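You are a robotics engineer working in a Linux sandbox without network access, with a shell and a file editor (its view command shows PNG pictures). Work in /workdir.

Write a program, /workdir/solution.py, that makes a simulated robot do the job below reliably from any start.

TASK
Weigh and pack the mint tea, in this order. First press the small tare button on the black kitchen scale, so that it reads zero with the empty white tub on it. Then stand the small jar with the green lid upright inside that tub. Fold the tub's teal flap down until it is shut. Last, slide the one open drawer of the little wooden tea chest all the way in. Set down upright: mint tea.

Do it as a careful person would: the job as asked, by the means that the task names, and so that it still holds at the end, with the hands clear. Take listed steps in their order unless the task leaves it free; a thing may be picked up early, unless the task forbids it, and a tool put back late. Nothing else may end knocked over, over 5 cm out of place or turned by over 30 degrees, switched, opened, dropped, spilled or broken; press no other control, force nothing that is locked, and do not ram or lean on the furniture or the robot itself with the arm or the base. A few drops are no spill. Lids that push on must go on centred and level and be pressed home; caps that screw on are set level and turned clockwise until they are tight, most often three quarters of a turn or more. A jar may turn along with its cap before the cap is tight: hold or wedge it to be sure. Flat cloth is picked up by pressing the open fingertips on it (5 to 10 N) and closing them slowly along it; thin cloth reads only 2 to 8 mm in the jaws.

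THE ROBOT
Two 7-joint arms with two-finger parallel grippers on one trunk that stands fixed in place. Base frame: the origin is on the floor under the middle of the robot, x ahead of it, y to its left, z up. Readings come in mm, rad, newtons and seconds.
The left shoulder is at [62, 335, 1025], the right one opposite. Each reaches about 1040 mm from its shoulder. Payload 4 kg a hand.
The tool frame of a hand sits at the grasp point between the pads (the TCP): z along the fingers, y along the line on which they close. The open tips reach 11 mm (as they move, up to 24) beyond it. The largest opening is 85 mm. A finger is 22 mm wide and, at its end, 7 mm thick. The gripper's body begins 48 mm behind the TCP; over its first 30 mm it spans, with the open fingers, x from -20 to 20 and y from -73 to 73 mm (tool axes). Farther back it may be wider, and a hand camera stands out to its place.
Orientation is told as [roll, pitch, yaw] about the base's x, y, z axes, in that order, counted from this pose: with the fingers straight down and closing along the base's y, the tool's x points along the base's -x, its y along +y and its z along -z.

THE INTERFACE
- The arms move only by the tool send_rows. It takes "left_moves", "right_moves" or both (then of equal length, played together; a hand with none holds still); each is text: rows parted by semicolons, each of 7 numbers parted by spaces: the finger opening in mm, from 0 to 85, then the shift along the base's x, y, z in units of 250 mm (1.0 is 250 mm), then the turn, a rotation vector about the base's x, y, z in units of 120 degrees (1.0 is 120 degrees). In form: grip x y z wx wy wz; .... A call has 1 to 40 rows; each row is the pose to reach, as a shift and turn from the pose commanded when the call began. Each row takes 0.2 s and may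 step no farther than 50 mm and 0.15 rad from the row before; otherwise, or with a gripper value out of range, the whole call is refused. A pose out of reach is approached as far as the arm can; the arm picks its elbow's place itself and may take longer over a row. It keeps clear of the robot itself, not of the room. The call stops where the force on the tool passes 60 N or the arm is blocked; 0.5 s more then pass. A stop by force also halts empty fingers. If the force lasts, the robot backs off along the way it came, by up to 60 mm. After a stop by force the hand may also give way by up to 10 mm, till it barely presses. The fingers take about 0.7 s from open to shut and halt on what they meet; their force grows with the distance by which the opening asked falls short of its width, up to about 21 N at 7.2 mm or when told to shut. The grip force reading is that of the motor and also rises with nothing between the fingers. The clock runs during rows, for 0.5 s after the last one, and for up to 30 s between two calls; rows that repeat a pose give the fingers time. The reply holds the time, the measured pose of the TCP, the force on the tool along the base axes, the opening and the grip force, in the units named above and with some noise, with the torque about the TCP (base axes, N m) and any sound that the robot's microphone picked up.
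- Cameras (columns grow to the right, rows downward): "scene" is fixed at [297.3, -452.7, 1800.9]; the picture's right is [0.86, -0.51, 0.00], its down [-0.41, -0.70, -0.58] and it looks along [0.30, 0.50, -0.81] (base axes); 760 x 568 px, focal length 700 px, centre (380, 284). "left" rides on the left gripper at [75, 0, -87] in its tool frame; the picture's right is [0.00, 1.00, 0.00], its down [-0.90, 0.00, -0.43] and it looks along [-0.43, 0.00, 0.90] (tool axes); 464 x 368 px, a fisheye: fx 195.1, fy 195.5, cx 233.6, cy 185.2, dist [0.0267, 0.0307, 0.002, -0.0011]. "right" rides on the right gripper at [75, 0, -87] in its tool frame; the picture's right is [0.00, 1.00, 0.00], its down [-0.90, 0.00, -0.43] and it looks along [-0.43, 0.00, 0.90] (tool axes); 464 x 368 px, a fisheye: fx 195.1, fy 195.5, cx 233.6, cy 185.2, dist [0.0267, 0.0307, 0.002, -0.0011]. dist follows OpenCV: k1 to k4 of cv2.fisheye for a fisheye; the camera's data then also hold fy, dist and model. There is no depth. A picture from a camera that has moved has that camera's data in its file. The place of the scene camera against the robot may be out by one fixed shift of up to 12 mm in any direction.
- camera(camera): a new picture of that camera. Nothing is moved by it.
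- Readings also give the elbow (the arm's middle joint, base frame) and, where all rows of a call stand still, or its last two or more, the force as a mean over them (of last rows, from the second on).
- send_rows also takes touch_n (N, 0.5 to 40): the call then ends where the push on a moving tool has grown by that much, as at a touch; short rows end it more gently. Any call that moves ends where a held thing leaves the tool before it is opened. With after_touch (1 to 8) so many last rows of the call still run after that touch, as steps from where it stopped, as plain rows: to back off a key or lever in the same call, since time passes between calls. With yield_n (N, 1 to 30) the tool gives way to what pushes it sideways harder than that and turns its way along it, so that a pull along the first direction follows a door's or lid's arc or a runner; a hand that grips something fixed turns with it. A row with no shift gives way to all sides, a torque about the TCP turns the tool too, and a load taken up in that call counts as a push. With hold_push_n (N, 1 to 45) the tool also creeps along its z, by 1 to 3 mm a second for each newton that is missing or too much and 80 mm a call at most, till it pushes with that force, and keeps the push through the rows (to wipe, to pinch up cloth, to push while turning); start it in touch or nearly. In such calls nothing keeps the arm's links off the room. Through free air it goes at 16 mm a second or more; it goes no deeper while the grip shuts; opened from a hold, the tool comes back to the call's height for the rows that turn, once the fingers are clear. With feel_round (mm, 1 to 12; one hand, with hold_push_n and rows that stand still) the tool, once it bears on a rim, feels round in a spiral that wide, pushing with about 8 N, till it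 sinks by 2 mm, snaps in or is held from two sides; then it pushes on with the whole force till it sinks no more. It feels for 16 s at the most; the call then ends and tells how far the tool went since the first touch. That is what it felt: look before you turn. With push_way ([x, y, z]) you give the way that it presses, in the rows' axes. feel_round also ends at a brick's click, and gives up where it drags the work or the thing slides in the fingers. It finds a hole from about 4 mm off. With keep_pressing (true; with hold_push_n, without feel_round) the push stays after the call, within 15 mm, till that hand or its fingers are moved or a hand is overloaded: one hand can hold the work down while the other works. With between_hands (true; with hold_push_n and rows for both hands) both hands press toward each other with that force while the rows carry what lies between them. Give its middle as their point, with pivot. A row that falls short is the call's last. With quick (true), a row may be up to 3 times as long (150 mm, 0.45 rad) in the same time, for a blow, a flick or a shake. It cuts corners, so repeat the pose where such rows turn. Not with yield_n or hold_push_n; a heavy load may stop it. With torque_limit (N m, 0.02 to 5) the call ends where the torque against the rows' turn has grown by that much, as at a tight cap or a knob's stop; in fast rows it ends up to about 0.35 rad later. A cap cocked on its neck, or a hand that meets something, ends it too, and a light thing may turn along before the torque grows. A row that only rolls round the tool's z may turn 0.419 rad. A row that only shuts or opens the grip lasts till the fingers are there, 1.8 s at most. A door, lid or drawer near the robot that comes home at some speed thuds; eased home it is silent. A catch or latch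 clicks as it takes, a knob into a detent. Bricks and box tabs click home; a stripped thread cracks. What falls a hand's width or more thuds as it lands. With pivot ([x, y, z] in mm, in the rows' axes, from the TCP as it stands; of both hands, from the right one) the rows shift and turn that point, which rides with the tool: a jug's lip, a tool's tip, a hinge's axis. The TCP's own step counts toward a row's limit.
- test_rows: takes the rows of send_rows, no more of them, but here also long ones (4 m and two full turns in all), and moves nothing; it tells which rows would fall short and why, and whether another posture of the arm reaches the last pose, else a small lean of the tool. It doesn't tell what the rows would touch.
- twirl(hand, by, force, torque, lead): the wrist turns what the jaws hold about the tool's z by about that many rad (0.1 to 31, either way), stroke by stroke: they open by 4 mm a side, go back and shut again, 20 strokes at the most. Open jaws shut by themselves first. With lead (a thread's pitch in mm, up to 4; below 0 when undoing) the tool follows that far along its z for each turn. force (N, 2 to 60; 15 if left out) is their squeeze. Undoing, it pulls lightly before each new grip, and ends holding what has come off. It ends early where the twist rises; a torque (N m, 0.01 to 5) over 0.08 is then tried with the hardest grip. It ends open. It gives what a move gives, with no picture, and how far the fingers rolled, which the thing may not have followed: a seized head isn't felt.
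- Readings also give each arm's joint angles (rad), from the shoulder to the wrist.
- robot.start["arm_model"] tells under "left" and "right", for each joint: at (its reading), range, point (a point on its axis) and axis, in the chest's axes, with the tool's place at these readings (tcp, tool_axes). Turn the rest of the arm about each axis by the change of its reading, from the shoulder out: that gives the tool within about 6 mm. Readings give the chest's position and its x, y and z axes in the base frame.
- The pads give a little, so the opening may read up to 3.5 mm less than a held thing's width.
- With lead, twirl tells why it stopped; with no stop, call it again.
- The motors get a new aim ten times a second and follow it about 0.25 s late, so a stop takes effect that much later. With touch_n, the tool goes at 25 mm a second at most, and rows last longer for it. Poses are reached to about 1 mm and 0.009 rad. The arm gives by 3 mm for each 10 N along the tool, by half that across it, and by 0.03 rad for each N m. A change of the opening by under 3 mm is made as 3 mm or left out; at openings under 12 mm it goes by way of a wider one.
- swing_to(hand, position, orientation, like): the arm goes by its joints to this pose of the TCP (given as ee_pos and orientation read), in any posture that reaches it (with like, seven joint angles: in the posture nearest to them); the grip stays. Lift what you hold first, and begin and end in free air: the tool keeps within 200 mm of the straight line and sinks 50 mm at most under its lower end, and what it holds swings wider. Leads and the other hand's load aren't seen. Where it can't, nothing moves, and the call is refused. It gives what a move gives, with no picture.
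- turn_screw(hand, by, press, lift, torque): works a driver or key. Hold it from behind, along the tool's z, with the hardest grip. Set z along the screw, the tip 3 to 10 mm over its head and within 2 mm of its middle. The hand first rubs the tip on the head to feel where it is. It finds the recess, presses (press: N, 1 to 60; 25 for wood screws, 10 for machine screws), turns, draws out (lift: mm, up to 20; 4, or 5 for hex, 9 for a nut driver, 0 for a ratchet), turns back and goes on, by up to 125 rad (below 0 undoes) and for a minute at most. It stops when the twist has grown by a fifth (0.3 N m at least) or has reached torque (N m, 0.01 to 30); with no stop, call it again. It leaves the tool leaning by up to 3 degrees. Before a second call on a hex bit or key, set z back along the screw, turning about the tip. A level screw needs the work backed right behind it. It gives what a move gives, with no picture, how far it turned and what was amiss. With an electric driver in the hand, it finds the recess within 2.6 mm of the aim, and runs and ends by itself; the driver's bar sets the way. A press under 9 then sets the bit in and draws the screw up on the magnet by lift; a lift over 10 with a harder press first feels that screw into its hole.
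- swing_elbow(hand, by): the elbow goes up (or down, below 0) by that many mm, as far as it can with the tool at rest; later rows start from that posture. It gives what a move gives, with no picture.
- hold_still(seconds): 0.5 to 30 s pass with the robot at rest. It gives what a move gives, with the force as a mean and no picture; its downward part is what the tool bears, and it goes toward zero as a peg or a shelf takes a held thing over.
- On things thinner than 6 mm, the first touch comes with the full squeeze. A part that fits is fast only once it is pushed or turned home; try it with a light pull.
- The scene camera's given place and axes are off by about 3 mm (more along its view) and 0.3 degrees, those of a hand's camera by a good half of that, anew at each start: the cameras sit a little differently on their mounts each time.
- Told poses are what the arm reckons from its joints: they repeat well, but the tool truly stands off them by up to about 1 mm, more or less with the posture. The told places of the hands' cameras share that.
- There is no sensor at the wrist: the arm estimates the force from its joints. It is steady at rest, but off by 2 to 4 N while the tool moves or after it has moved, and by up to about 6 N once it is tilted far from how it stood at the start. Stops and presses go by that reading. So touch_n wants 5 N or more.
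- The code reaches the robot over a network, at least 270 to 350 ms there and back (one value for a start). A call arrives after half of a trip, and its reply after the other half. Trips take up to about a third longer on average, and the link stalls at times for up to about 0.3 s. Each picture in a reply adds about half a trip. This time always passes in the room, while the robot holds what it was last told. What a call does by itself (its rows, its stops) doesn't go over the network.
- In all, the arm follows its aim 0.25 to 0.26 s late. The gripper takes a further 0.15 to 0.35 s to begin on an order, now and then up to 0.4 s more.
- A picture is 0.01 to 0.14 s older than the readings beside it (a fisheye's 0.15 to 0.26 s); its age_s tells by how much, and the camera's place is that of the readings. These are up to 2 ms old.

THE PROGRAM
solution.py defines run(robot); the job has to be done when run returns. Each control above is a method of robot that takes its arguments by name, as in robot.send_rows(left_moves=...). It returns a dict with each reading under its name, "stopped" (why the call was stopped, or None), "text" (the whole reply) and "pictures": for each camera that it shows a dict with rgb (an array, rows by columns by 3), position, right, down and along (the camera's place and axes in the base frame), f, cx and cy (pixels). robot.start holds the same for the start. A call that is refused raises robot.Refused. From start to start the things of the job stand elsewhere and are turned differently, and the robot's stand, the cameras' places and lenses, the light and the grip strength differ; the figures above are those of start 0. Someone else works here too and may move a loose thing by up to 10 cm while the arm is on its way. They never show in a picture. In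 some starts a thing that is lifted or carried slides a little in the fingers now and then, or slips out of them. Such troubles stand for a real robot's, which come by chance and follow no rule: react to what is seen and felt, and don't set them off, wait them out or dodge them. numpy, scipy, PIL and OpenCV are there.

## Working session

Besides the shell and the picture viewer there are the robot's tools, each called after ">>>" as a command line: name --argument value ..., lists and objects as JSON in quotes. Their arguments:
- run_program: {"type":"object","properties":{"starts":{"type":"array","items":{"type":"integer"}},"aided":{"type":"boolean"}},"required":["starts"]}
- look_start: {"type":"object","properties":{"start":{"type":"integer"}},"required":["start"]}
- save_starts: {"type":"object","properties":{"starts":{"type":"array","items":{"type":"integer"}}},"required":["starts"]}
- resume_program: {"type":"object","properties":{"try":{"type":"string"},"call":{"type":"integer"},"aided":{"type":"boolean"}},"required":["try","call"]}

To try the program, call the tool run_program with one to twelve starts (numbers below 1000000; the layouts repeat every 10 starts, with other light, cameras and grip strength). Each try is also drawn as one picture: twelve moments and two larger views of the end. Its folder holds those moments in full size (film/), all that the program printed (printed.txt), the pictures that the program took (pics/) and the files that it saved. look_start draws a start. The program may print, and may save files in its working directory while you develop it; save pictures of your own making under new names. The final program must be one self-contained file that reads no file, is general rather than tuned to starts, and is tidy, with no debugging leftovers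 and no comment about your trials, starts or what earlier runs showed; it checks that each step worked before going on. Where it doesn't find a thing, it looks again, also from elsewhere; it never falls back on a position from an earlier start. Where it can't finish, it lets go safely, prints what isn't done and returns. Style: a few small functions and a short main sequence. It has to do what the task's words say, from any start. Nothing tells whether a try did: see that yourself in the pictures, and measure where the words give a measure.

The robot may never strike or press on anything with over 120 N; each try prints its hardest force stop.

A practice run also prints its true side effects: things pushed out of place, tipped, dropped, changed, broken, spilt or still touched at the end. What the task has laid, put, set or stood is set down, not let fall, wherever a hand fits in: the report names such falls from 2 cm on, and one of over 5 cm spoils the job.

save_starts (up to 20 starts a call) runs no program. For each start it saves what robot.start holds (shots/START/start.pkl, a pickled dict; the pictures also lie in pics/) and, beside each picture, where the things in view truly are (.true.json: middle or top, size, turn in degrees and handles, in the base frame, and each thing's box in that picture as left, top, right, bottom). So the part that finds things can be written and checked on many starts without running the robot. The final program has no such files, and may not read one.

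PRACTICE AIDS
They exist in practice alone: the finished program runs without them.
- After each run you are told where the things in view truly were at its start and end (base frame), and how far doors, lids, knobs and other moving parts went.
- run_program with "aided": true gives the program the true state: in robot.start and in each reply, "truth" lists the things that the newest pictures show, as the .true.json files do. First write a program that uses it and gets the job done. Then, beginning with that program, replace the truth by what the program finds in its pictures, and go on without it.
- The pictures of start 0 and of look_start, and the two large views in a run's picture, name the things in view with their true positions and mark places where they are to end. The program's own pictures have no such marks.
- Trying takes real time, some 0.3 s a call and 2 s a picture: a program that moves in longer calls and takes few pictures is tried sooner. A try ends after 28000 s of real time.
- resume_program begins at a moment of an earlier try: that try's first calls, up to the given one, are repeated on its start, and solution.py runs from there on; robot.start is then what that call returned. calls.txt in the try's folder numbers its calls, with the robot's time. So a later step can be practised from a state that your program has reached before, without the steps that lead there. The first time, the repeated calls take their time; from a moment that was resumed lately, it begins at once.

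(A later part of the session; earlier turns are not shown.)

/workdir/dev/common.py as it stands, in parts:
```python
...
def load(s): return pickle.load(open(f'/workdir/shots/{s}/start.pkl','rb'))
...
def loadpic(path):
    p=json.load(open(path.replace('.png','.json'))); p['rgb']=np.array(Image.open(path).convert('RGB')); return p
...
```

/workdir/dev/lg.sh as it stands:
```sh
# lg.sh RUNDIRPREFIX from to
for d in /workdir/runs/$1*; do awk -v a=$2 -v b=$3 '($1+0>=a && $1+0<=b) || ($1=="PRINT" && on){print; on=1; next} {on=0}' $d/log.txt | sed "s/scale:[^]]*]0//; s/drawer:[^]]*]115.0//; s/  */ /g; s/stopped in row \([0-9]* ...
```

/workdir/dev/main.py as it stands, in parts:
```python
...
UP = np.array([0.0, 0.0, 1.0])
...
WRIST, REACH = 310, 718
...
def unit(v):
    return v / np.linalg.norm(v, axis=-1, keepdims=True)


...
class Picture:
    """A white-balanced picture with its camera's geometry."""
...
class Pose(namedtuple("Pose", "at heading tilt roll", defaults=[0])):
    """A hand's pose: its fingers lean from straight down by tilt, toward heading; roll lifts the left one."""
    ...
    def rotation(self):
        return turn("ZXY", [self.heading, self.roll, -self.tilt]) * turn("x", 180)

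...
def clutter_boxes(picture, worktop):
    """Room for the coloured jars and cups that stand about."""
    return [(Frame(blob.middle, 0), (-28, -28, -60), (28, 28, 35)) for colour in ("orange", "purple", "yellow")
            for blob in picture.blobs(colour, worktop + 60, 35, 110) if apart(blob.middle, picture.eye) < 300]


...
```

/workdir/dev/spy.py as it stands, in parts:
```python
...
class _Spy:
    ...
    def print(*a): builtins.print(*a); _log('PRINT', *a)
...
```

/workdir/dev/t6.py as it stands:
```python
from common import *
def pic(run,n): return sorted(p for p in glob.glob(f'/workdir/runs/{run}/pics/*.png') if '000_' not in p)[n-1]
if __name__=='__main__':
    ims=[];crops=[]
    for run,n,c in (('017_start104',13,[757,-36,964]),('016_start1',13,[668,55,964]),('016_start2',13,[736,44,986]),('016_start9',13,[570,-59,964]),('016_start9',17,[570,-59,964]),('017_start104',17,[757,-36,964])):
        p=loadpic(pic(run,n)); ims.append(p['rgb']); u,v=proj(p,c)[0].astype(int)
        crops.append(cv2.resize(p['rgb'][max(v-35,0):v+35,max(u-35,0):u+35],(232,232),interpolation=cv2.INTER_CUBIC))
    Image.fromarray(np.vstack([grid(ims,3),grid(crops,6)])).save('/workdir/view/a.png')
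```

>>> run_program --starts '[205,104]' --aided true

```text
start 205: the program ran to its end; ended at 176 s after 71 calls; force stops 0; side effects: none; picture: runs/035_start205/film.png
truly, at the start (base frame, mm): kitchen scale tare button middle [627.0, -185.0, 959.0], slid to -0.0 (shut 0.0, open 2.0); mint tea jar middle [544.0, -51.0, 966.0], turned -158.0 degrees; dummy keeper lid middle [731.0, -72.0, 1071.0], turned to 105.0 degrees (shut 0.0, open 105.0); mint tea drawer middle [846.0, 100.0, 972.0], slid to 115.0 (shut 0.0, open 115.0)
truly, at the end (base frame, mm): kitchen scale tare button middle [627.0, -185.0, 959.0], slid to -0.0 (shut 0.0, open 2.0); mint tea jar middle [731.0, -130.0, 988.0], turned -81.0 degrees; dummy keeper tub top [732.0, -130.0, 961.0], turned 0.0 degrees; dummy keeper lid middle [732.0, -136.0, 1021.0], turned to -0.0 degrees (shut 0.0, open 105.0); mint tea drawer middle [961.0, 100.0, 972.0], slid to 0.0 (shut 0.0, open 115.0); mango baby food middle [716.0, 366.0, 995.0], turned -18.0 degrees; baby jar carousel middle [740.0, 440.0, 969.0], turned to -0.0 degrees (shut 0.0, open 360.0)
truly, parts that move: kitchen scale tare button slides from 0 (shut) to 2 (open) mm: -0 at the start, -0 to 1.5 on the way, -0 at the end; dummy keeper lid turns from 0 (shut) to 105 (open) degrees: 105 at the start, -0 to 105 on the way, -0 at the end; mint tea drawer slides from 0 (shut) to 115 (open) mm: 115 at the start, -0 to 115 on the way, 0 at the end; baby jar carousel turns from 0 (shut) to 360 (open) degrees: -0 at the start, -0 to -0 on the way, -0 at the end; berry tea drawer slides from 0 (shut) to 115 (open) mm: 0 at the start, 0 to 0 on the way, 0 at the end; alarm battery flap turns from 0 (shut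) to 150 (open) degrees: 0 at the start, 0 to 0 on the way, 0 at the end; camomile tea drawer slides from 0 (shut) to 115 (open) mm: 0 at the start, 0 to 0 on the way, 0 at the end; fennel tea drawer slides from 0 (shut) to 115 (open) mm: 0 at the start, 0 to 0 on the way, 0 at the end
All done.

start 104: the program ran to its end; ended at 174 s after 67 calls; force stops 0; side effects: none; picture: runs/035_start104/film.png
truly, at the start (base frame, mm): kitchen scale tare button middle [594.0, -225.0, 959.0], slid to -0.0 (shut 0.0, open 2.0); mint tea jar middle [767.0, 48.0, 966.0], turned 138.0 degrees; dummy keeper tub top [698.0, -170.0, 961.0], turned 0.0 degrees; dummy keeper lid middle [698.0, -112.0, 1071.0], turned to 105.0 degrees (shut 0.0, open 105.0); mint tea drawer middle [846.0, 100.0, 972.0], slid to 115.0 (shut 0.0, open 115.0); dummy keeper tub middle [698.0, -170.0, 988.0], turned 0.0 degrees; kitchen scale middle [680.0, -170.0, 949.0], turned -90.0 degrees
truly, at the end (base frame, mm): kitchen scale tare button middle [594.0, -225.0, 959.0], slid to -0.0 (shut 0.0, open 2.0); dummy keeper tub top [698.0, -170.0, 961.0], turned 0.0 degrees; dummy keeper lid middle [698.0, -176.0, 1021.0], turned to -0.0 degrees (shut 0.0, open 105.0); mint tea drawer middle [961.0, 100.0, 972.0], slid to 0.0 (shut 0.0, open 115.0); mango baby food middle [716.0, 366.0, 995.0], turned -18.0 degrees; dummy keeper tub middle [698.0, -170.0, 988.0], turned 0.0 degrees; kitchen scale middle [680.0, -170.0, 949.0], turned -90.0 degrees; baby jar carousel middle [740.0, 440.0, 969.0], turned to -0.0 degrees (shut 0.0, open 360.0)
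truly, parts that move: kitchen scale tare button slides from 0 (shut) to 2 (open) mm: -0 at the start, -0 to 1.5 on the way, -0 at the end; dummy keeper lid turns from 0 (shut) to 105 (open) degrees: 105 at the start, -0 to 105 on the way, -0 at the end; mint tea drawer slides from 0 (shut) to 115 (open) mm: 115 at the start, -0 to 115 on the way, 0 at the end; baby jar carousel turns from 0 (shut) to 360 (open) degrees: -0 at the start, -0 to -0 on the way, -0 at the end; berry tea drawer slides from 0 (shut) to 115 (open) mm: 0 at the start, 0 to 0 on the way, 0 at the end; alarm battery flap turns from 0 (shut) to 150 (open) degrees: 0 at the start, 0 to 0 on the way, 0 at the end; camomile tea drawer slides from 0 (shut) to 115 (open) mm: 0 at the start, 0 to 0 on the way, 0 at the end; fennel tea drawer slides from 0 (shut) to 115 (open) mm: 0 at the start, 0 to 0 on the way, 0 at the end
All done.
```

```bash
cd /workdir/dev; for r in 034_start205 017_start104 016_start1 016_start9 016_start2; do echo $r; grep -n -B3 -A3 "not in the fingers" ../runs/$r/log.txt | cut -c1-130 | head -8; done; head -5 ../runs/034_start205/calls.txt | cut -c1-150; sed -n 30,42p ../runs/034_start205/calls.txt | cut -c1-100;  grep -c . ../runs/016_start1/calls.txt
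```

```text
034_start205
30-30 67.8 set_grip<take_jar<into_tub<pack_jar r [543.4,-50.7,993.6] h-0 t25 F [-0.8,-1.5,0.9] M 0.13 g 47.6   q [1.0,0.4,0.5,1.6,
31-31 69.8 carry<into_tub<pack_jar r [566.2,-79.2,1092.5] h0 t25 F [1.0,-0.8,0.4] M -0.09 g 36.4 ['heard: thud','stopped in row 8 
32-32 71.7 wait<check_hold<carry<into_tub<pack_jar r [565.7,-78.8,1092.1] h0 t25 F [1.1,0.0,1.2] M -0.23 g 0.0   q [0.9,0.4,0.5,1.
33:PRINT pack_jar: the jar is not in the fingers
34-33 74.5 move<travel<look_down<tub_views<pack_jar r [661.4,-172.3,1206.3] h7 t32 F [0.8,-1.5,0.6] M 0.26 g 0.0   q [0.6,0.4,0.4,
35-34 76.4 set_grip<look_down<tub_views<pack_jar r [661.3,-172.2,1206.6] h7 t32 F [0.3,-1.8,0.3] M 0.3 g 85.1   q [0.6,0.4,0.4,1.1
36-35 PIC 12 right look_down<tub_views<pack_jar 
017_start104
30-30 66.6 set_grip<take_jar<into_tub<pack_jar r [769.1,51.3,994.2] h40 t30 F [0.7,-2.2,1.3] g 47.2   q [0.4,1.0,-0.2,0.6,0.1,1.0,
31-31 69.3 carry<into_tub<pack_jar r [727.3,23.6,1123.7] h40 t30 F [1.7,-1.3,0.7] g 17.2 ['heard: thud','stopped in row 10 (right 
32-32 71.1 wait<check_hold<carry<into_tub<pack_jar r [727.4,23.8,1123.7] h40 t30 F [1.4,-1.3,0.9] g 0.0   q [0.4,0.8,-0.2,0.6,0.1,
33:PRINT pack_jar: the jar is not in the fingers
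34-33 74.5 move<travel<look_down<tub_views<pack_jar r [631.2,-208.0,1205.4] h6 t32 F [0.5,-0.4,1.2] g 0.0   q [0.2,0.3,-0.1,1.2,0.
35-34 76.1 set_grip<look_down<tub_views<pack_jar r [631.0,-208.0,1205.3] h6 t32 F [0.4,-1.0,1.5] g 85.2   q [0.2,0.3,-0.1,1.2,0.1,
36-35 PIC 12 right look_down<tub_views<pack_jar 
016_start1
31-PRINT INJECT 0.37 [607.3,70.3,1093.6]
32-31 76.6 carry<into_tub<pack_jar r [607.5,70.4,1093.2] h10 t40 F [-1.3,-1.2,-1.5] g 0.0  
33-32 78.7 wait<check_hold<carry<into_tub<pack_jar r [607.5,70.4,1093.2] h10 t40 F [-1.3,-1.2,-1.6] g 0.0  
34:PRINT pack_jar: the jar is not in the fingers
35-33 81.9 move<travel<look_down<tub_views<pack_jar r [627.9,-113.9,1208.2] h10 t32 F [-1.2,0.3,-1.4] g 0.0  
36-34 83.5 set_grip<look_down<tub_views<pack_jar r [627.6,-113.7,1207.2] h11 t32 F [-0.7,-0.6,-1.3] g 85.3  
37-35 PIC 12 right look_down<tub_views<pack_jar jar:[668,55,964]90 lid:[698,-14,1071]105.0 drawer:[846,50,972]115.0 tub:[698,-72,9
016_start9
31-PRINT INJECT 0.53 [616.9,-90.0,1092.4]
32-31 77.7 carry<into_tub<pack_jar r [617.1,-90.0,1093.2] h0 t25 F [-0.1,3.9,-1.1] g 0.0  
33-32 79.5 wait<check_hold<carry<into_tub<pack_jar r [617.1,-90.0,1093.2] h0 t25 F [-0.2,3.6,-1.2] g 0.0  
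34:PRINT pack_jar: the jar is not in the fingers
35-33 82.1 move<travel<look_down<tub_views<pack_jar r [678.2,-148.6,1208.5] h8 t32 F [-0.8,4.4,-1.9] g 0.0  
36-34 84.0 set_grip<look_down<tub_views<pack_jar r [678.3,-148.7,1208.6] h8 t32 F [-1.7,4.1,-2.7] g 85.2  
37-35 PIC 12 right look_down<tub_views<pack_jar jar:[570,-59,964]90 lid:[748,-49,1071]105.0 drawer:[896,50,972]115.0 tub:[748,-107
016_start2
31-PRINT INJECT 0.9 [707.5,49.1,1091.9]
32-31 81.6 carry<into_tub<pack_jar r [707.8,48.9,1092.3] h63 t45 F [-0.6,-0.3,-2.0] g 0.0  
33-32 83.6 wait<check_hold<carry<into_tub<pack_jar r [707.8,48.9,1092.3] h63 t45 F [-0.6,-0.3,-2.0] g 0.0  
34:PRINT pack_jar: the jar is not in the fingers
35-33 88.5 move<travel<look_down<tub_views<pack_jar r [678.3,5.9,1210.7] h15 t32 F [-0.6,-0.5,-0.1] g 0.0  
36-34 90.1 set_grip<look_down<tub_views<pack_jar r [678.4,6.1,1209.9] h15 t32 F [-0.8,-0.4,-0.1] g 85.1  
37-35 PIC 12 right look_down<tub_views<pack_jar jar:[736,44,986]90 lid:[747,105,1071]105.0 drawer:[896,150,972]115.0 tub:[750,47,9
1 8.7 s send_rows
2 11.5 s send_rows
3 20.3 s send_rows
4 23.1 s send_rows
5 23.4 s camera
30 67.8 s send_rows
31 69.8 s send_rows
32 71.7 s hold_still
33 74.5 s send_rows
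34 76.4 s send_rows
35 76.7 s camera
36 79.1 s send_rows
37 79.4 s camera
38 82.7 s send_rows
39 85.0 s send_rows
40 85.3 s camera
41 85.8 s camera
42 86.3 s camera
176
```

>>> resume_program --try "034_start205" --call 34 --aided true

```text
start 205: the program ran to its end; ended at 210 s after 65 calls; force stops 0; side effects: none; picture: runs/036_start205/film.png
truly, at the start (base frame, mm): kitchen scale tare button middle [627.0, -185.0, 959.0], slid to -0.0 (shut 0.0, open 2.0); mint tea jar middle [544.0, -51.0, 966.0], turned -158.0 degrees; dummy keeper lid middle [731.0, -72.0, 1071.0], turned to 105.0 degrees (shut 0.0, open 105.0); mint tea drawer middle [846.0, 100.0, 972.0], slid to 115.0 (shut 0.0, open 115.0)
truly, at the end (base frame, mm): kitchen scale tare button middle [627.0, -185.0, 959.0], slid to -0.0 (shut 0.0, open 2.0); mint tea jar middle [617.0, 58.0, 966.0], turned -161.0 degrees; dummy keeper tub top [731.0, -130.0, 961.0], turned 0.0 degrees; dummy keeper lid middle [731.0, -72.0, 1071.0], turned to 105.0 degrees (shut 0.0, open 105.0); mint tea drawer middle [846.0, 100.0, 972.0], slid to 115.0 (shut 0.0, open 115.0); mango baby food middle [716.0, 366.0, 995.0], turned -18.0 degrees; baby jar carousel middle [740.0, 440.0, 969.0], turned to -0.0 degrees (shut 0.0, open 360.0)
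truly, parts that move: kitchen scale tare button slides from 0 (shut) to 2 (open) mm: -0 at the start, -0 to 1.5 on the way, -0 at the end; dummy keeper lid turns from 0 (shut) to 105 (open) degrees: 105 at the start, 105 to 105 on the way, 105 at the end; mint tea drawer slides from 0 (shut) to 115 (open) mm: 115 at the start, 115 to 115 on the way, 115 at the end; baby jar carousel turns from 0 (shut) to 360 (open) degrees: -0 at the start, -0 to -0 on the way, -0 at the end; berry tea drawer slides from 0 (shut) to 115 (open) mm: 0 at the start, 0 to 0 on the way, 0 at the end; camomile tea drawer slides from 0 (shut) to 115 (open) mm: 0 at the start, 0 to 0 on the way, 0 at the end; fennel tea drawer slides from 0 (shut) to 115 (open) mm: 0 at the start, 0 to 0 on the way, 0 at the end; vegetable top drawer slides from 0 (shut) to 420 (open) mm: 0 at the start, 0 to 0 on the way, 0 at the end
pack_jar: neither hand can get at the fallen jar
pack_jar: neither hand can get at the fallen jar
pack_jar: neither hand can get at the fallen jar
pack_jar: neither hand can get at the fallen jar
pack_jar: the left arm was stopped on its way
pack_jar: the left arm was stopped on its way
withdraw: the left arm was stopped on its way
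Not done: stand the jar in the tub, shut the flap, shut the drawer
```

>>> resume_program --try "017_start104" --call 34 --aided true

```text
start 104: the program ran to its end; ended at 352 s after 104 calls; force stops 0; side effects: none; picture: runs/037_start104/film.png
truly, at the start (base frame, mm): kitchen scale tare button middle [594.0, -225.0, 959.0], slid to -0.0 (shut 0.0, open 2.0); mint tea jar middle [767.0, 48.0, 966.0], turned 138.0 degrees; dummy keeper tub top [698.0, -170.0, 961.0], turned 0.0 degrees; dummy keeper lid middle [698.0, -112.0, 1071.0], turned to 105.0 degrees (shut 0.0, open 105.0); mint tea drawer middle [846.0, 100.0, 972.0], slid to 115.0 (shut 0.0, open 115.0); dummy keeper tub middle [698.0, -170.0, 988.0], turned 0.0 degrees; kitchen scale middle [680.0, -170.0, 949.0], turned -90.0 degrees
truly, at the end (base frame, mm): kitchen scale tare button middle [594.0, -225.0, 959.0], slid to -0.0 (shut 0.0, open 2.0); dummy keeper tub top [698.0, -169.0, 961.0], turned 0.0 degrees; dummy keeper lid middle [698.0, -175.0, 1021.0], turned to -0.0 degrees (shut 0.0, open 105.0); mint tea drawer middle [961.0, 100.0, 972.0], slid to 0.0 (shut 0.0, open 115.0); mango baby food middle [716.0, 366.0, 995.0], turned -18.0 degrees; dummy keeper tub middle [698.0, -169.0, 988.0], turned 0.0 degrees; kitchen scale middle [680.0, -170.0, 949.0], turned -90.0 degrees; baby jar carousel middle [740.0, 440.0, 969.0], turned to -0.0 degrees (shut 0.0, open 360.0)
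truly, parts that move: kitchen scale tare button slides from 0 (shut) to 2 (open) mm: -0 at the start, -0 to 1.4 on the way, -0 at the end; dummy keeper lid turns from 0 (shut) to 105 (open) degrees: 105 at the start, -0 to 105 on the way, -0 at the end; mint tea drawer slides from 0 (shut) to 115 (open) mm: 115 at the start, -0 to 115 on the way, 0 at the end; baby jar carousel turns from 0 (shut) to 360 (open) degrees: -0 at the start, -0 to -0 on the way, -0 at the end; berry tea drawer slides from 0 (shut) to 115 (open) mm: 0 at the start, 0 to 0 on the way, 0 at the end; camomile tea drawer slides from 0 (shut) to 115 (open) mm: 0 at the start, 0 to 0 on the way, 0 at the end; fennel tea drawer slides from 0 (shut) to 115 (open) mm: 0 at the start, 0 to 0 on the way, 0 at the end; rooibos tea drawer slides from 0 (shut) to 115 (open) mm: 0 at the start, 0 to 0 on the way, 0 at the end
pack_jar: the right arm was stopped on its way
All done.
```

```bash
cd /workdir/dev; bash lg.sh 036 20 66 200 | sed 's/lid:.*//; s/ M [-0-9.]*//'; echo; bash lg.sh 037 20 78 210| sed 's/lid:.*//; s/ M [-0-9.]*//'
```

```text
20 PIC 8 right look_down<tub_views jar:[572,-8,964]90 
21 114.5 tr<look_down<see_jar r [580.2,4.2,1206.1] h16 t32 F [1.9,-1.6,-0.1] g 84.8 q [0.9,0.4,0.4,1.0,-0.0,1.2,-0.3]
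22 PIC 9 right look_down<see_jar jar:[572,-8,964]90 
23 117.3 tr<look_down<see_jar r [573.9,-10.9,1206.2] h16 t32 F [1.9,-2.0,-0.1] g 84.8 q [0.9,0.3,0.4,1.1,-0.0,1.2,-0.3]
24 PIC 10 right look_down<see_jar jar:[572,-8,964]90 
PRINT pack_jar: neither hand can get at the fallen jar
25 121.2 tr<look_down<tub_views r [661.5,-171.7,1205.6] h7 t32 F [2.0,-0.8,0.5] g 84.8 q [0.6,0.4,0.5,1.1,-0.2,1.2,-0.0]
26 PIC 11 right look_down<tub_views jar:[572,-8,964]90 
27 124.4 tr<look_down<see_jar r [572.5,-8.4,1205.9] h16 t32 F [1.8,-1.7,0.9] g 84.8 q [0.9,0.3,0.4,1.1,0.0,1.2,-0.3]
28 PIC 12 right look_down<see_jar jar:[572,-8,964]90 
29 127.3 tr<look_down<see_jar r [572.9,-9.0,1205.9] h16 t32 F [1.9,-1.7,1.0] g 84.8 q [0.9,0.3,0.4,1.1,0.0,1.2,-0.3]
30 PIC 13 right look_down<see_jar jar:[572,-8,964]90 
PRINT pack_jar: neither hand can get at the fallen jar
31 131.3 tr<look_down<tub_views r [661.1,-172.0,1206.4] h8 t32 F [0.8,-1.8,-0.2] g 84.8 q [0.6,0.4,0.5,1.1,-0.2,1.2,-0.0]
32 PIC 14 right look_down<tub_views jar:[572,-8,964]90 
33 134.6 tr<look_down<see_jar r [572.0,-8.5,1206.1] h16 t32 F [0.6,-0.6,-0.1] g 84.8 q [0.9,0.3,0.5,1.1,-0.0,1.2,-0.3]
34 PIC 15 right look_down<see_jar jar:[572,-8,964]90 
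35 137.2 tr<look_down<see_jar r [572.3,-8.9,1206.1] h16 t32 F [0.8,-0.5,0.3] g 84.8 q [0.9,0.3,0.5,1.1,-0.0,1.2,-0.3]
36 PIC 16 right look_down<see_jar jar:[572,-8,964]90 
PRINT pack_jar: neither hand can get at the fallen jar
37 141.1 tr<look_down<tub_views r [660.9,-171.8,1206.1] h8 t32 F [0.0,-0.5,1.4] g 84.8 q [0.6,0.4,0.5,1.1,-0.2,1.2,-0.0]
38 PIC 17 right look_down<tub_views jar:[572,-8,964]90 
39 144.2 tr<look_down<see_jar r [571.1,-7.7,1206.7] h16 t32 F [1.9,-2.1,0.0] g 84.8 q [0.9,0.3,0.5,1.1,0.0,1.2,-0.3]
40 PIC 18 right look_down<see_jar jar:[572,-8,964]90 
41 146.9 tr<look_down<see_jar r [573.7,-10.4,1206.5] h16 t32 F [0.0,-2.3,-0.5] g 84.8 q [0.9,0.3,0.4,1.1,-0.0,1.2,-0.3]
42 PIC 19 right look_down<see_jar jar:[572,-8,964]90 
PRINT pack_jar: neither hand can get at the fallen jar
43 150.7 tr<look_down<tub_views r [660.8,-171.3,1205.2] h8 t32 F [1.2,-1.3,1.4] g 84.8 q [0.6,0.4,0.5,1.1,-0.2,1.2,-0.0]
44 PIC 20 right look_down<tub_views jar:[572,-8,964]90 
45 153.8 tr<look_down<see_jar r [573.7,-8.7,1206.1] h16 t32 F [0.2,-1.5,-0.1] g 84.8 q [0.9,0.3,0.4,1.1,0.0,1.2,-0.3]
46 PIC 21 right look_down<see_jar jar:[572,-8,964]90 
47 156.4 tr<look_down<see_jar r [572.7,-9.6,1206.4] h16 t32 F [0.6,-1.3,-0.3] g 84.8 q [0.9,0.3,0.4,1.1,0.0,1.2,-0.3]
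48 PIC 22 right look_down<see_jar jar:[572,-8,964]90 
49 161.3 move<rest<travel<take_jar<shift_jar<right_jar r [379.2,-349.3,1205.6] h-0 t25 F [1.4,0.4,0.8] g 84.8 q [0.9,-0.4,0.5,1.7,0.3,1.4,-0.3]
50 170.4 tr<take_jar<shift_jar<right_jar l [576.0,-2.1,1123.2] h-120 t55 F [-0.6,0.3,-0.2] g 68.3 q [0.2,0.9,0.2,0.6,-1.1,1.9,1.7]
51 171.8 tr<take_jar<shift_jar<right_jar l [577.1,-2.2,1039.4] h-120 t55 F [0.0,-1.7,0.2] g 68.3 q [0.2,1.0,0.2,0.8,-1.1,1.8,2.0]
52 PIC 23 left aim_at_jar<take_jar<shift_jar<right_jar jar:[572,-8,964]90 
53 174.0 move<take_jar<shift_jar<right_jar l [574.7,-1.7,1002.7] h-120 t55 F [-2.0,0.5,-0.3] g 68.3 q [0.3,1.0,0.2,0.9,-1.0,1.8,2.0]
54 176.2 feel<take_jar<shift_jar<right_jar l [575.4,-1.6,970.0] h-120 t55 F [-0.7,-0.1,-0.9] g 68.3 q [0.3,1.0,0.2,0.9,-1.0,1.7,2.1]
55 PIC 24 left aim_at_jar<take_jar<shift_jar<right_jar jar:[572,-8,964]90 
56 179.0 set_grip<take_jar<shift_jar<right_jar l [575.6,-1.1,971.1] h-119 t55 F [-1.5,0.2,0.8] g 47.3 q [0.3,1.0,0.2,0.9,-1.0,1.7,2.1]
57 186.7 carry<set_down<shift_jar<right_jar l [613.7,52.1,1012.0] h-120 t-35 F [-0.1,-2.5,-0.8] g 47.3 q [1.0,1.0,0.9,0.8,-0.1,1.5,1.7]
58 188.2 feel<lower_jar<set_down<shift_jar<right_jar l [612.2,52.8,999.4] h-120 t-35 F [-1.4,0.7,-0.6] g 47.3 q [1.1,1.0,0.9,0.9,-0.1,1.5,1.6]
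59 192.1 feel<lower_jar<set_down<shift_jar<right_jar l [613.7,51.7,973.7] h-120 t-35 F [-2.4,-2.3,-0.6] g 47.3 ["touch16] q [1.1,1.0,0.9,0.9,-0.1,1.4,1.6]
60 193.4 set_grip<let_go<set_down<shift_jar<right_jar l [613.7,51.8,973.7] h-120 t-35 F [-2.1,-2.1,-1.0] g 55.2 q [1.1,1.0,0.9,0.9,-0.1,1.4,1.6]
61 195.4 move<let_go<set_down<shift_jar<right_jar l [613.9,52.7,1034.4] h-120 t-35 F [-0.3,-1.1,-2.7] g 55.2 q [1.0,0.9,0.9,0.8,-0.0,1.6,1.7]
62 198.6 move<rest<travel<look_down<tub_views l [534.0,115.0,1207.6] h-109 t-25 F [0.6,-0.1,1.0] g 55.2 ['left hand out of reach,approached as far as the arm can: row 12 (row 12: joint 6 at its
PRINT pack_jar: the left arm was stopped on its way
63 200.2 move<rest<travel<look_down<tub_views l [529.9,118.3,1204.7] h-104 t-21 F [0.5,0.7,-0.3] g 55.2 ['left hand out of reach,approached as far as the arm can: row 4 (row 4: joint 6 at its 
PRINT pack_jar: the left arm was stopped on its way
64 201.8 move<rest<withdraw l [528.5,119.1,1204.8] h-101 t-18 F [-1.7,1.4,-0.7] g 55.2 ['left hand out of reach,approached as far as the arm can: row 4 (row 4: joint 6 at its end (1 is at the 
PRINT withdraw: the left arm was stopped on its way
65 210.2 move<rest<withdraw l [379.6,519.4,1205.7] h-0 t25 F [0.1,-2.7,-2.0] g 55.2 q [0.0,-0.2,0.7,1.6,-0.2,1.4,0.7]
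PRINT Not done: stand the jar in the tub,shut the flap,shut the drawer

20 PIC 8 right look_down<tub_views jar:[757,-36,964]90 
21 113.9 tr<look_down<see_jar r [736.5,-66.8,1205.0] h11 t32 F [0.3,-1.7,-0.2] g 85.2 q [0.4,0.7,-0.1,0.4,0.2,1.4,-0.2]
22 PIC 9 right look_down<see_jar jar:[757,-36,964]90 
23 117.0 tr<look_down<see_jar r [728.2,-48.8,1205.3] h12 t32 F [0.5,-2.5,-0.7] g 85.2 q [0.4,0.7,-0.1,0.4,0.2,1.4,-0.2]
24 PIC 10 right look_down<see_jar jar:[757,-36,964]90 
25 122.7 move<rest<travel<take_jar<shift_jar<right_jar r [379.8,-350.7,1204.9] h0 t25 F [2.4,-2.4,0.2] g 85.2 q [0.1,-0.3,0.1,1.7,0.0,1.3,0.0]
26 129.7 tr<take_jar<shift_jar<right_jar l [754.8,-31.0,1043.5] h-54 t30 F [1.8,-1.7,0.7] g 68.4 q [0.4,0.9,0.1,0.5,-0.4,1.2,0.6]
27 PIC 11 left aim_at_jar<take_jar<shift_jar<right_jar jar:[757,-36,964]90 
28 132.0 move<take_jar<shift_jar<right_jar l [752.3,-30.3,1008.5] h-54 t30 F [1.2,-2.5,0.6] g 68.4 q [0.4,0.9,0.1,0.7,-0.4,1.1,0.7]
29 134.4 feel<take_jar<shift_jar<right_jar l [753.3,-31.1,972.6] h-54 t30 F [2.2,-2.2,1.2] g 68.4 q [0.4,0.9,0.1,0.8,-0.4,1.0,0.7]
30 PIC 12 left aim_at_jar<take_jar<shift_jar<right_jar jar:[757,-36,964]90 
31 137.4 set_grip<take_jar<shift_jar<right_jar l [753.4,-30.9,972.9] h-54 t30 F [1.9,-1.3,1.1] g 46.8 q [0.4,0.9,0.1,0.8,-0.4,1.0,0.7]
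32 143.6 carry<set_down<shift_jar<right_jar l [622.2,68.1,1013.0] h-105 t30 F [2.4,-1.3,-2.3] g 46.4 q [0.1,0.8,-0.2,0.9,-0.4,1.5,1.6]
33 145.2 feel<lower_jar<set_down<shift_jar<right_jar l [621.2,67.4,997.4] h-105 t30 F [0.2,-0.8,-2.3] g 46.4 q [0.1,0.8,-0.2,0.9,-0.4,1.4,1.7]
34 149.0 feel<lower_jar<set_down<shift_jar<right_jar l [621.9,67.5,975.4] h-105 t30 F [1.9,-2.2,-0.4] g 46.4 ["touch15] q [0.1,0.8,-0.2,1.0,-0.4,1.4,1.7]
35 150.4 set_grip<let_go<set_down<shift_jar<right_jar l [621.9,67.5,975.5] h-105 t30 F [1.9,-2.2,-0.4] g 56.0 q [0.1,0.8,-0.2,1.0,-0.4,1.4,1.7]
36 152.2 move<let_go<set_down<shift_jar<right_jar l [621.6,67.0,1035.9] h-105 t30 F [1.2,-2.5,-3.2] g 55.5 q [0.1,0.8,-0.2,0.8,-0.4,1.5,1.6]
37 159.6 move<rest<travel<look_down<tub_views l [379.7,520.5,1205.3] h-0 t25 F [1.7,-3.2,-0.1] g 55.5 q [-0.4,-0.1,0.3,1.5,-0.3,1.4,0.7]
38 162.8 tr<look_down<tub_views r [632.0,-207.7,1205.2] h6 t32 F [1.5,-1.2,0.1] g 85.2 q [0.2,0.3,-0.0,1.2,0.1,1.1,-0.2]
39 PIC 13 right look_down<tub_views jar:[621,61,964]90 
40 166.6 tr<look_down<see_jar r [621.9,68.0,1205.6] h18 t32 F [0.6,-2.2,-1.1] g 85.2 q [0.7,0.6,-0.1,0.7,0.3,1.4,-0.4]
41 PIC 14 right look_down<see_jar jar:[621,61,964]90 
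42 169.6 tr<look_down<see_jar r [621.7,63.2,1205.8] h18 t32 F [0.3,-0.8,-1.0] g 85.2 q [0.7,0.6,-0.1,0.7,0.3,1.3,-0.4]
43 PIC 15 right look_down<see_jar jar:[621,61,964]90 
44 176.8 tr<take_jar<shift_jar<right_jar r [620.4,55.7,1041.8] h75 t50 F [0.8,-0.4,-0.3] g 68.4 q [-0.1,0.7,-0.8,1.4,-0.4,0.6,1.2]
45 PIC 16 right aim_at_jar<take_jar<shift_jar<right_jar jar:[621,61,964]90 
46 179.1 move<take_jar<shift_jar<right_jar r [619.7,56.0,1005.2] h75 t50 F [0.9,-1.2,1.0] g 68.4 q [-0.1,0.8,-0.8,1.4,-0.4,0.6,1.2]
47 181.3 feel<take_jar<shift_jar<right_jar r [618.2,56.4,971.1] h75 t50 F [-0.1,-2.2,1.7] g 68.4 q [-0.1,0.8,-0.8,1.5,-0.3,0.5,1.3]
48 PIC 17 right aim_at_jar<take_jar<shift_jar<right_jar jar:[621,61,964]90 
49 184.3 set_grip<take_jar<shift_jar<right_jar r [618.3,56.2,971.3] h75 t50 F [-0.2,-2.1,1.8] g 46.4 q [-0.1,0.8,-0.8,1.5,-0.3,0.5,1.3]
50 194.0 carry<set_down<shift_jar<right_jar r [578.4,26.7,1091.8] h-20 t6 F [0.9,-0.7,-1.6] g 46.4 q [0.7,0.8,0.1,0.4,-0.0,1.8,-0.9]
51 202.6 carry<set_down<shift_jar<right_jar r [619.6,60.1,1015.9] h-120 t-40 F [0.1,-1.9,0.6] g 46.4 q [0.5,0.6,0.1,1.4,-0.7,0.7,-2.1]
52 204.2 feel<lower_jar<set_down<shift_jar<right_jar r [619.4,58.6,999.4] h-120 t-40 F [0.0,-1.2,-0.2] g 46.4 q [0.5,0.6,0.0,1.5,-0.7,0.6,-2.0]
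53 208.2 feel<lower_jar<set_down<shift_jar<right_jar r [619.8,60.1,976.0] h-120 t-40 F [1.9,-2.1,1.9] g 46.4 ["touch16] q [0.4,0.6,0.0,1.5,-0.8,0.6,-2.0]
54 209.8 set_grip<let_go<set_down<shift_jar<right_jar r [618.7,60.3,975.9] h-120 t-40 F [2.1,-1.2,1.1] g 56.0 q [0.4,0.6,0.0,1.5,-0.8,0.6,-2.0]
55 211.8 move<let_go<set_down<shift_jar<right_jar r [618.9,60.3,1035.3] h-120 t-40 F [-0.5,0.1,-1.4] g 56.0 q [0.5,0.5,0.1,1.4,-0.7,0.7,-2.1]
56 218.4 tr<look_down<tub_views r [530.4,-102.4,1205.4] h-62 t-7 F [0.3,0.9,-0.9] g 56.0 ['right hand out of reach,approached as far as the arm can: row 29 (row 29: joint 6 at its end (1 is at the shoul
PRINT pack_jar: the right arm was stopped on its way
57 224.8 tr<look_down<tub_views r [631.1,-207.2,1205.4] h7 t32 F [1.3,-0.9,-1.8] g 56.0 q [0.1,0.3,-0.1,1.2,0.1,1.1,-0.2]
58 226.4 set_grip<look_down<tub_views r [631.1,-207.1,1205.4] h7 t32 F [1.1,-1.1,-1.7] g 85.2 q [0.1,0.3,-0.1,1.2,0.1,1.1,-0.2]
59 PIC 18 right look_down<tub_views jar:[622,64,966]0 
60 230.0 tr<look_down<see_jar r [619.8,60.0,1205.8] h17 t32 F [-0.6,-1.7,0.1] g 85.2 q [0.6,0.6,-0.2,0.7,0.3,1.4,-0.4]
61 PIC 19 right look_down<see_jar jar:[622,64,966]0 
62 236.8 tr<take_jar<into_tub r [624.6,66.5,1064.7] h-0 t25 F [1.6,-0.3,-1.2] g 68.4 q [0.7,0.7,-0.1,0.9,0.4,1.3,-0.8]
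63 PIC 20 right aim_at_jar<take_jar<into_tub jar:[622,64,966]0 
64 238.7 move<take_jar<into_tub r [624.6,65.3,1029.5] h-0 t25 F [0.7,-0.2,-0.2] g 68.4 q [0.7,0.7,-0.1,1.0,0.4,1.1,-0.9]
65 241.1 feel<take_jar<into_tub r [624.9,65.5,994.1] h-0 t25 F [0.9,-1.1,-0.4] g 68.4 q [0.7,0.7,-0.1,1.0,0.4,1.1,-0.9]
66 PIC 21 right aim_at_jar<take_jar<into_tub jar:[622,64,966]0 
67 243.7 set_grip<take_jar<into_tub r [624.9,65.5,994.8] h0 t25 F [1.0,-0.6,1.4] g 46.4 q [0.7,0.7,-0.1,1.0,0.4,1.1,-0.9]
68 252.1 carry<into_tub r [701.7,-167.3,1092.6] h80 t25 F [-1.3,-1.3,-1.6] g 46.4 q [-0.1,0.9,-0.5,0.5,-0.1,1.6,1.2]
69 PIC 22 right into_tub jar:[701,-172,1064]0 
70 253.8 carry<into_tub r [697.9,-165.8,1083.7] h80 t25 F [0.1,-0.8,-2.9] g 46.4 q [-0.1,0.8,-0.5,0.6,-0.1,1.6,1.2]
71 256.4 feel<lower_jar<into_tub r [698.3,-165.1,1039.8] h80 t25 F [0.1,-0.6,-0.2] g 46.4 q [-0.1,0.8,-0.5,0.8,-0.1,1.4,1.2]
72 260.6 feel<lower_jar<into_tub r [698.0,-165.0,1016.8] h80 t25 F [-0.1,-0.2,0.4] g 46.4 ["touch17] q [-0.1,0.8,-0.5,0.8,-0.1,1.4,1.2]
73 261.8 set_grip<let_go<into_tub r [698.0,-165.0,1016.9] h80 t25 F [0.0,-0.3,0.2] g 55.5 q [-0.1,0.8,-0.5,0.8,-0.1,1.4,1.2]
74 263.8 move<let_go<into_tub r [698.0,-165.8,1075.7] h80 t25 F [-0.1,-0.9,-1.4] g 55.5 q [-0.1,0.8,-0.5,0.6,-0.1,1.6,1.2]
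75 269.9 tr<look_down<tub_views r [631.1,-208.0,1207.2] h7 t32 F [2.3,-1.4,-0.1] g 55.5 q [0.1,0.3,-0.2,1.2,0.1,1.1,-0.2]
76 271.4 set_grip<look_down<tub_views r [631.2,-208.0,1207.1] h7 t32 F [2.3,-1.3,-0.3] g 85.2 q [0.1,0.3,-0.2,1.2,0.1,1.1,-0.2]
77 PIC 23 right look_down<tub_views jar:[697,-169,988]0 
78 273.4 tr<look_down<tub_views<shut_flap r [630.5,-207.5,1204.6] h6 t32 F [1.7,-1.6,0.8] g 85.2 q [0.1,0.3,-0.2,1.2,0.1,1.1,-0.2]
```

View /workdir/runs/037_start104/film.png

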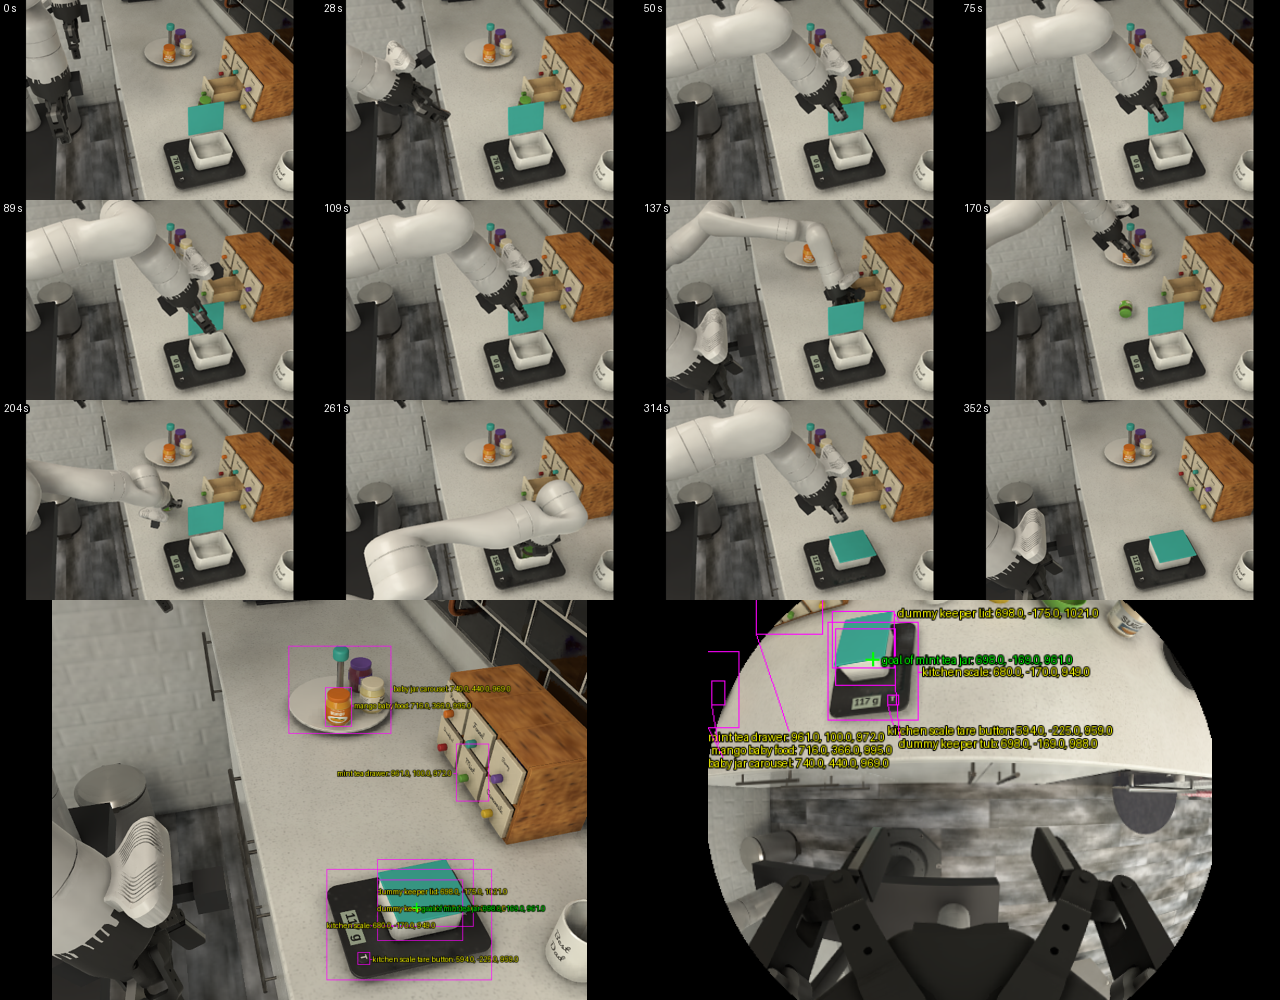

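```bash
cd /workdir/dev; cat > t12.py <<'E'
from common import *
from t6 import pic
from main import *
import re
p=Picture(loadpic(pic('036_start205',10))); print([b[0].origin.round() for b in clutter_boxes(p,940)])
st=load(0); 
for s in ('left','right'): P=np.array(st['arm_model'][s]['point']); print(P.round())
D=[]
for f in glob.glob('/workdir/runs/03[4-9]_start*/log.txt'):
    for l in open(f):
        m=re.search(r' ([lr]) \[([-0-9.,]+)\] h(-?\d+) t(-?\d+) .* q \[([-0-9.,]+)\]',l)
        if m: D.append((1 if m[1]=='l' else -1,Pose(np.array(eval(m[2])),int(m[3]),int(m[4])),eval(m[5]),f[14:26],l[:40]))
sh=lambda s: np.add(st['arm_model']['left' if s>0 else 'right']['point'][1],st['chest position'])
def bend(s,pose,L1=420,L2=318):
    w=pose.at-pose.rotation.apply([0,0,WRIST])-sh(s); d=np.linalg.norm(w)
    drop=np.arccos(np.clip((d*d+L2*L2-L1*L1)/(2*d*L2),-1,1))
    fore=Rotation.from_rotvec(unit(np.cross(UP,w))*drop).apply(w/d)
    return np.arccos(fore@pose.rotation.apply([0,0,1]))
E=np.array([(bend(s,p),q[5]) for s,p,q,_,_ in D]); print(len(E),np.percentile(E[:,1]-E[:,0],[0,1,10,50,90,99,100]).round(2))
for (e,q),d in zip(E,D):
    if q>1.75: print(round(e,2),q,d[0],d[1].at,d[1].heading,d[1].tilt,d[3],d[4])
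E
python t12.py
```

```text
[array([ 578.,  -10., 1000.])]
[[  60.  330. -128.]
 [  62.  335.    0.]
 [  89.  328.  209.]
 [ 109.  310.  418.]
 [ 269.  192.  480.]
 [ 352.  134.  512.]
 [ 352.  134.  344.]]
[[  60. -330. -128.]
 [  63. -335.    0.]
 [  75. -335.  210.]
 [  80. -325.  420.]
 [ 249. -219.  481.]
 [ 337. -168.  512.]
 [ 337. -168.  344.]]
759 [-0.66 -0.42 -0.11 -0.01  0.04  0.1   0.13]
1.75 1.8 -1 [ 698.7 -212.  1078.2] 0 5 034_start204 48 120.0 move<travel<latch_flap<shut_fla
1.76 1.8 -1 [ 692.8 -213.3 1086.3] 0 5 034_start204 50 126.7 move<latch_flap<shut_flap r [69
1.79 1.8 -1 [ 578.4   26.7 1091.8] -20 6 037_start104 50 194.0 carry<set_down<shift_jar<right_
2.05 2.0 -1 [ 530.4 -102.4 1205.4] -62 -7 037_start104 56 218.4 move<travel<look_down<tub_views
1.75 1.8 -1 [ 697.6 -211.3 1078.8] 0 5 037_start104 85 297.8 move<travel<latch_flap<shut_fla
1.73 1.8 -1 [ 694.3 -211.5 1078. ] 0 5 037_start104 91 309.9 move<latch_flap<shut_flap r [69
1.74 1.8 -1 [ 697.4 -210.5 1077.8] 0 5 035_start104 48 121.0 move<travel<latch_flap<shut_fla
1.73 1.8 -1 [ 692.9 -211.5 1079.2] 0 5 035_start104 54 132.2 move<latch_flap<shut_flap r [69
1.89 1.9 1 [ 576.    -2.1 1123.2] -120 55 036_start205 50 170.4 move<travel<take_jar<shift_jar<
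1.74 1.8 1 [ 577.1   -2.2 1039.4] -120 55 036_start205 51 171.8 move<travel<take_jar<shift_jar<
1.68 1.8 1 [ 574.7   -1.7 1002.7] -120 55 036_start205 53 174.0 move<take_jar<shift_jar<right_j
2.11 2.0 1 [ 534.   115.  1207.6] -109 -25 036_start205 62 198.6 move<rest<travel<look_down<tub_
2.14 2.1 1 [ 529.9  118.3 1204.7] -104 -21 036_start205 63 200.2 move<rest<travel<look_down<tub_
2.15 2.0 1 [ 528.5  119.1 1204.8] -101 -18 036_start205 64 201.8 move<rest<withdraw l [528.5,119
```

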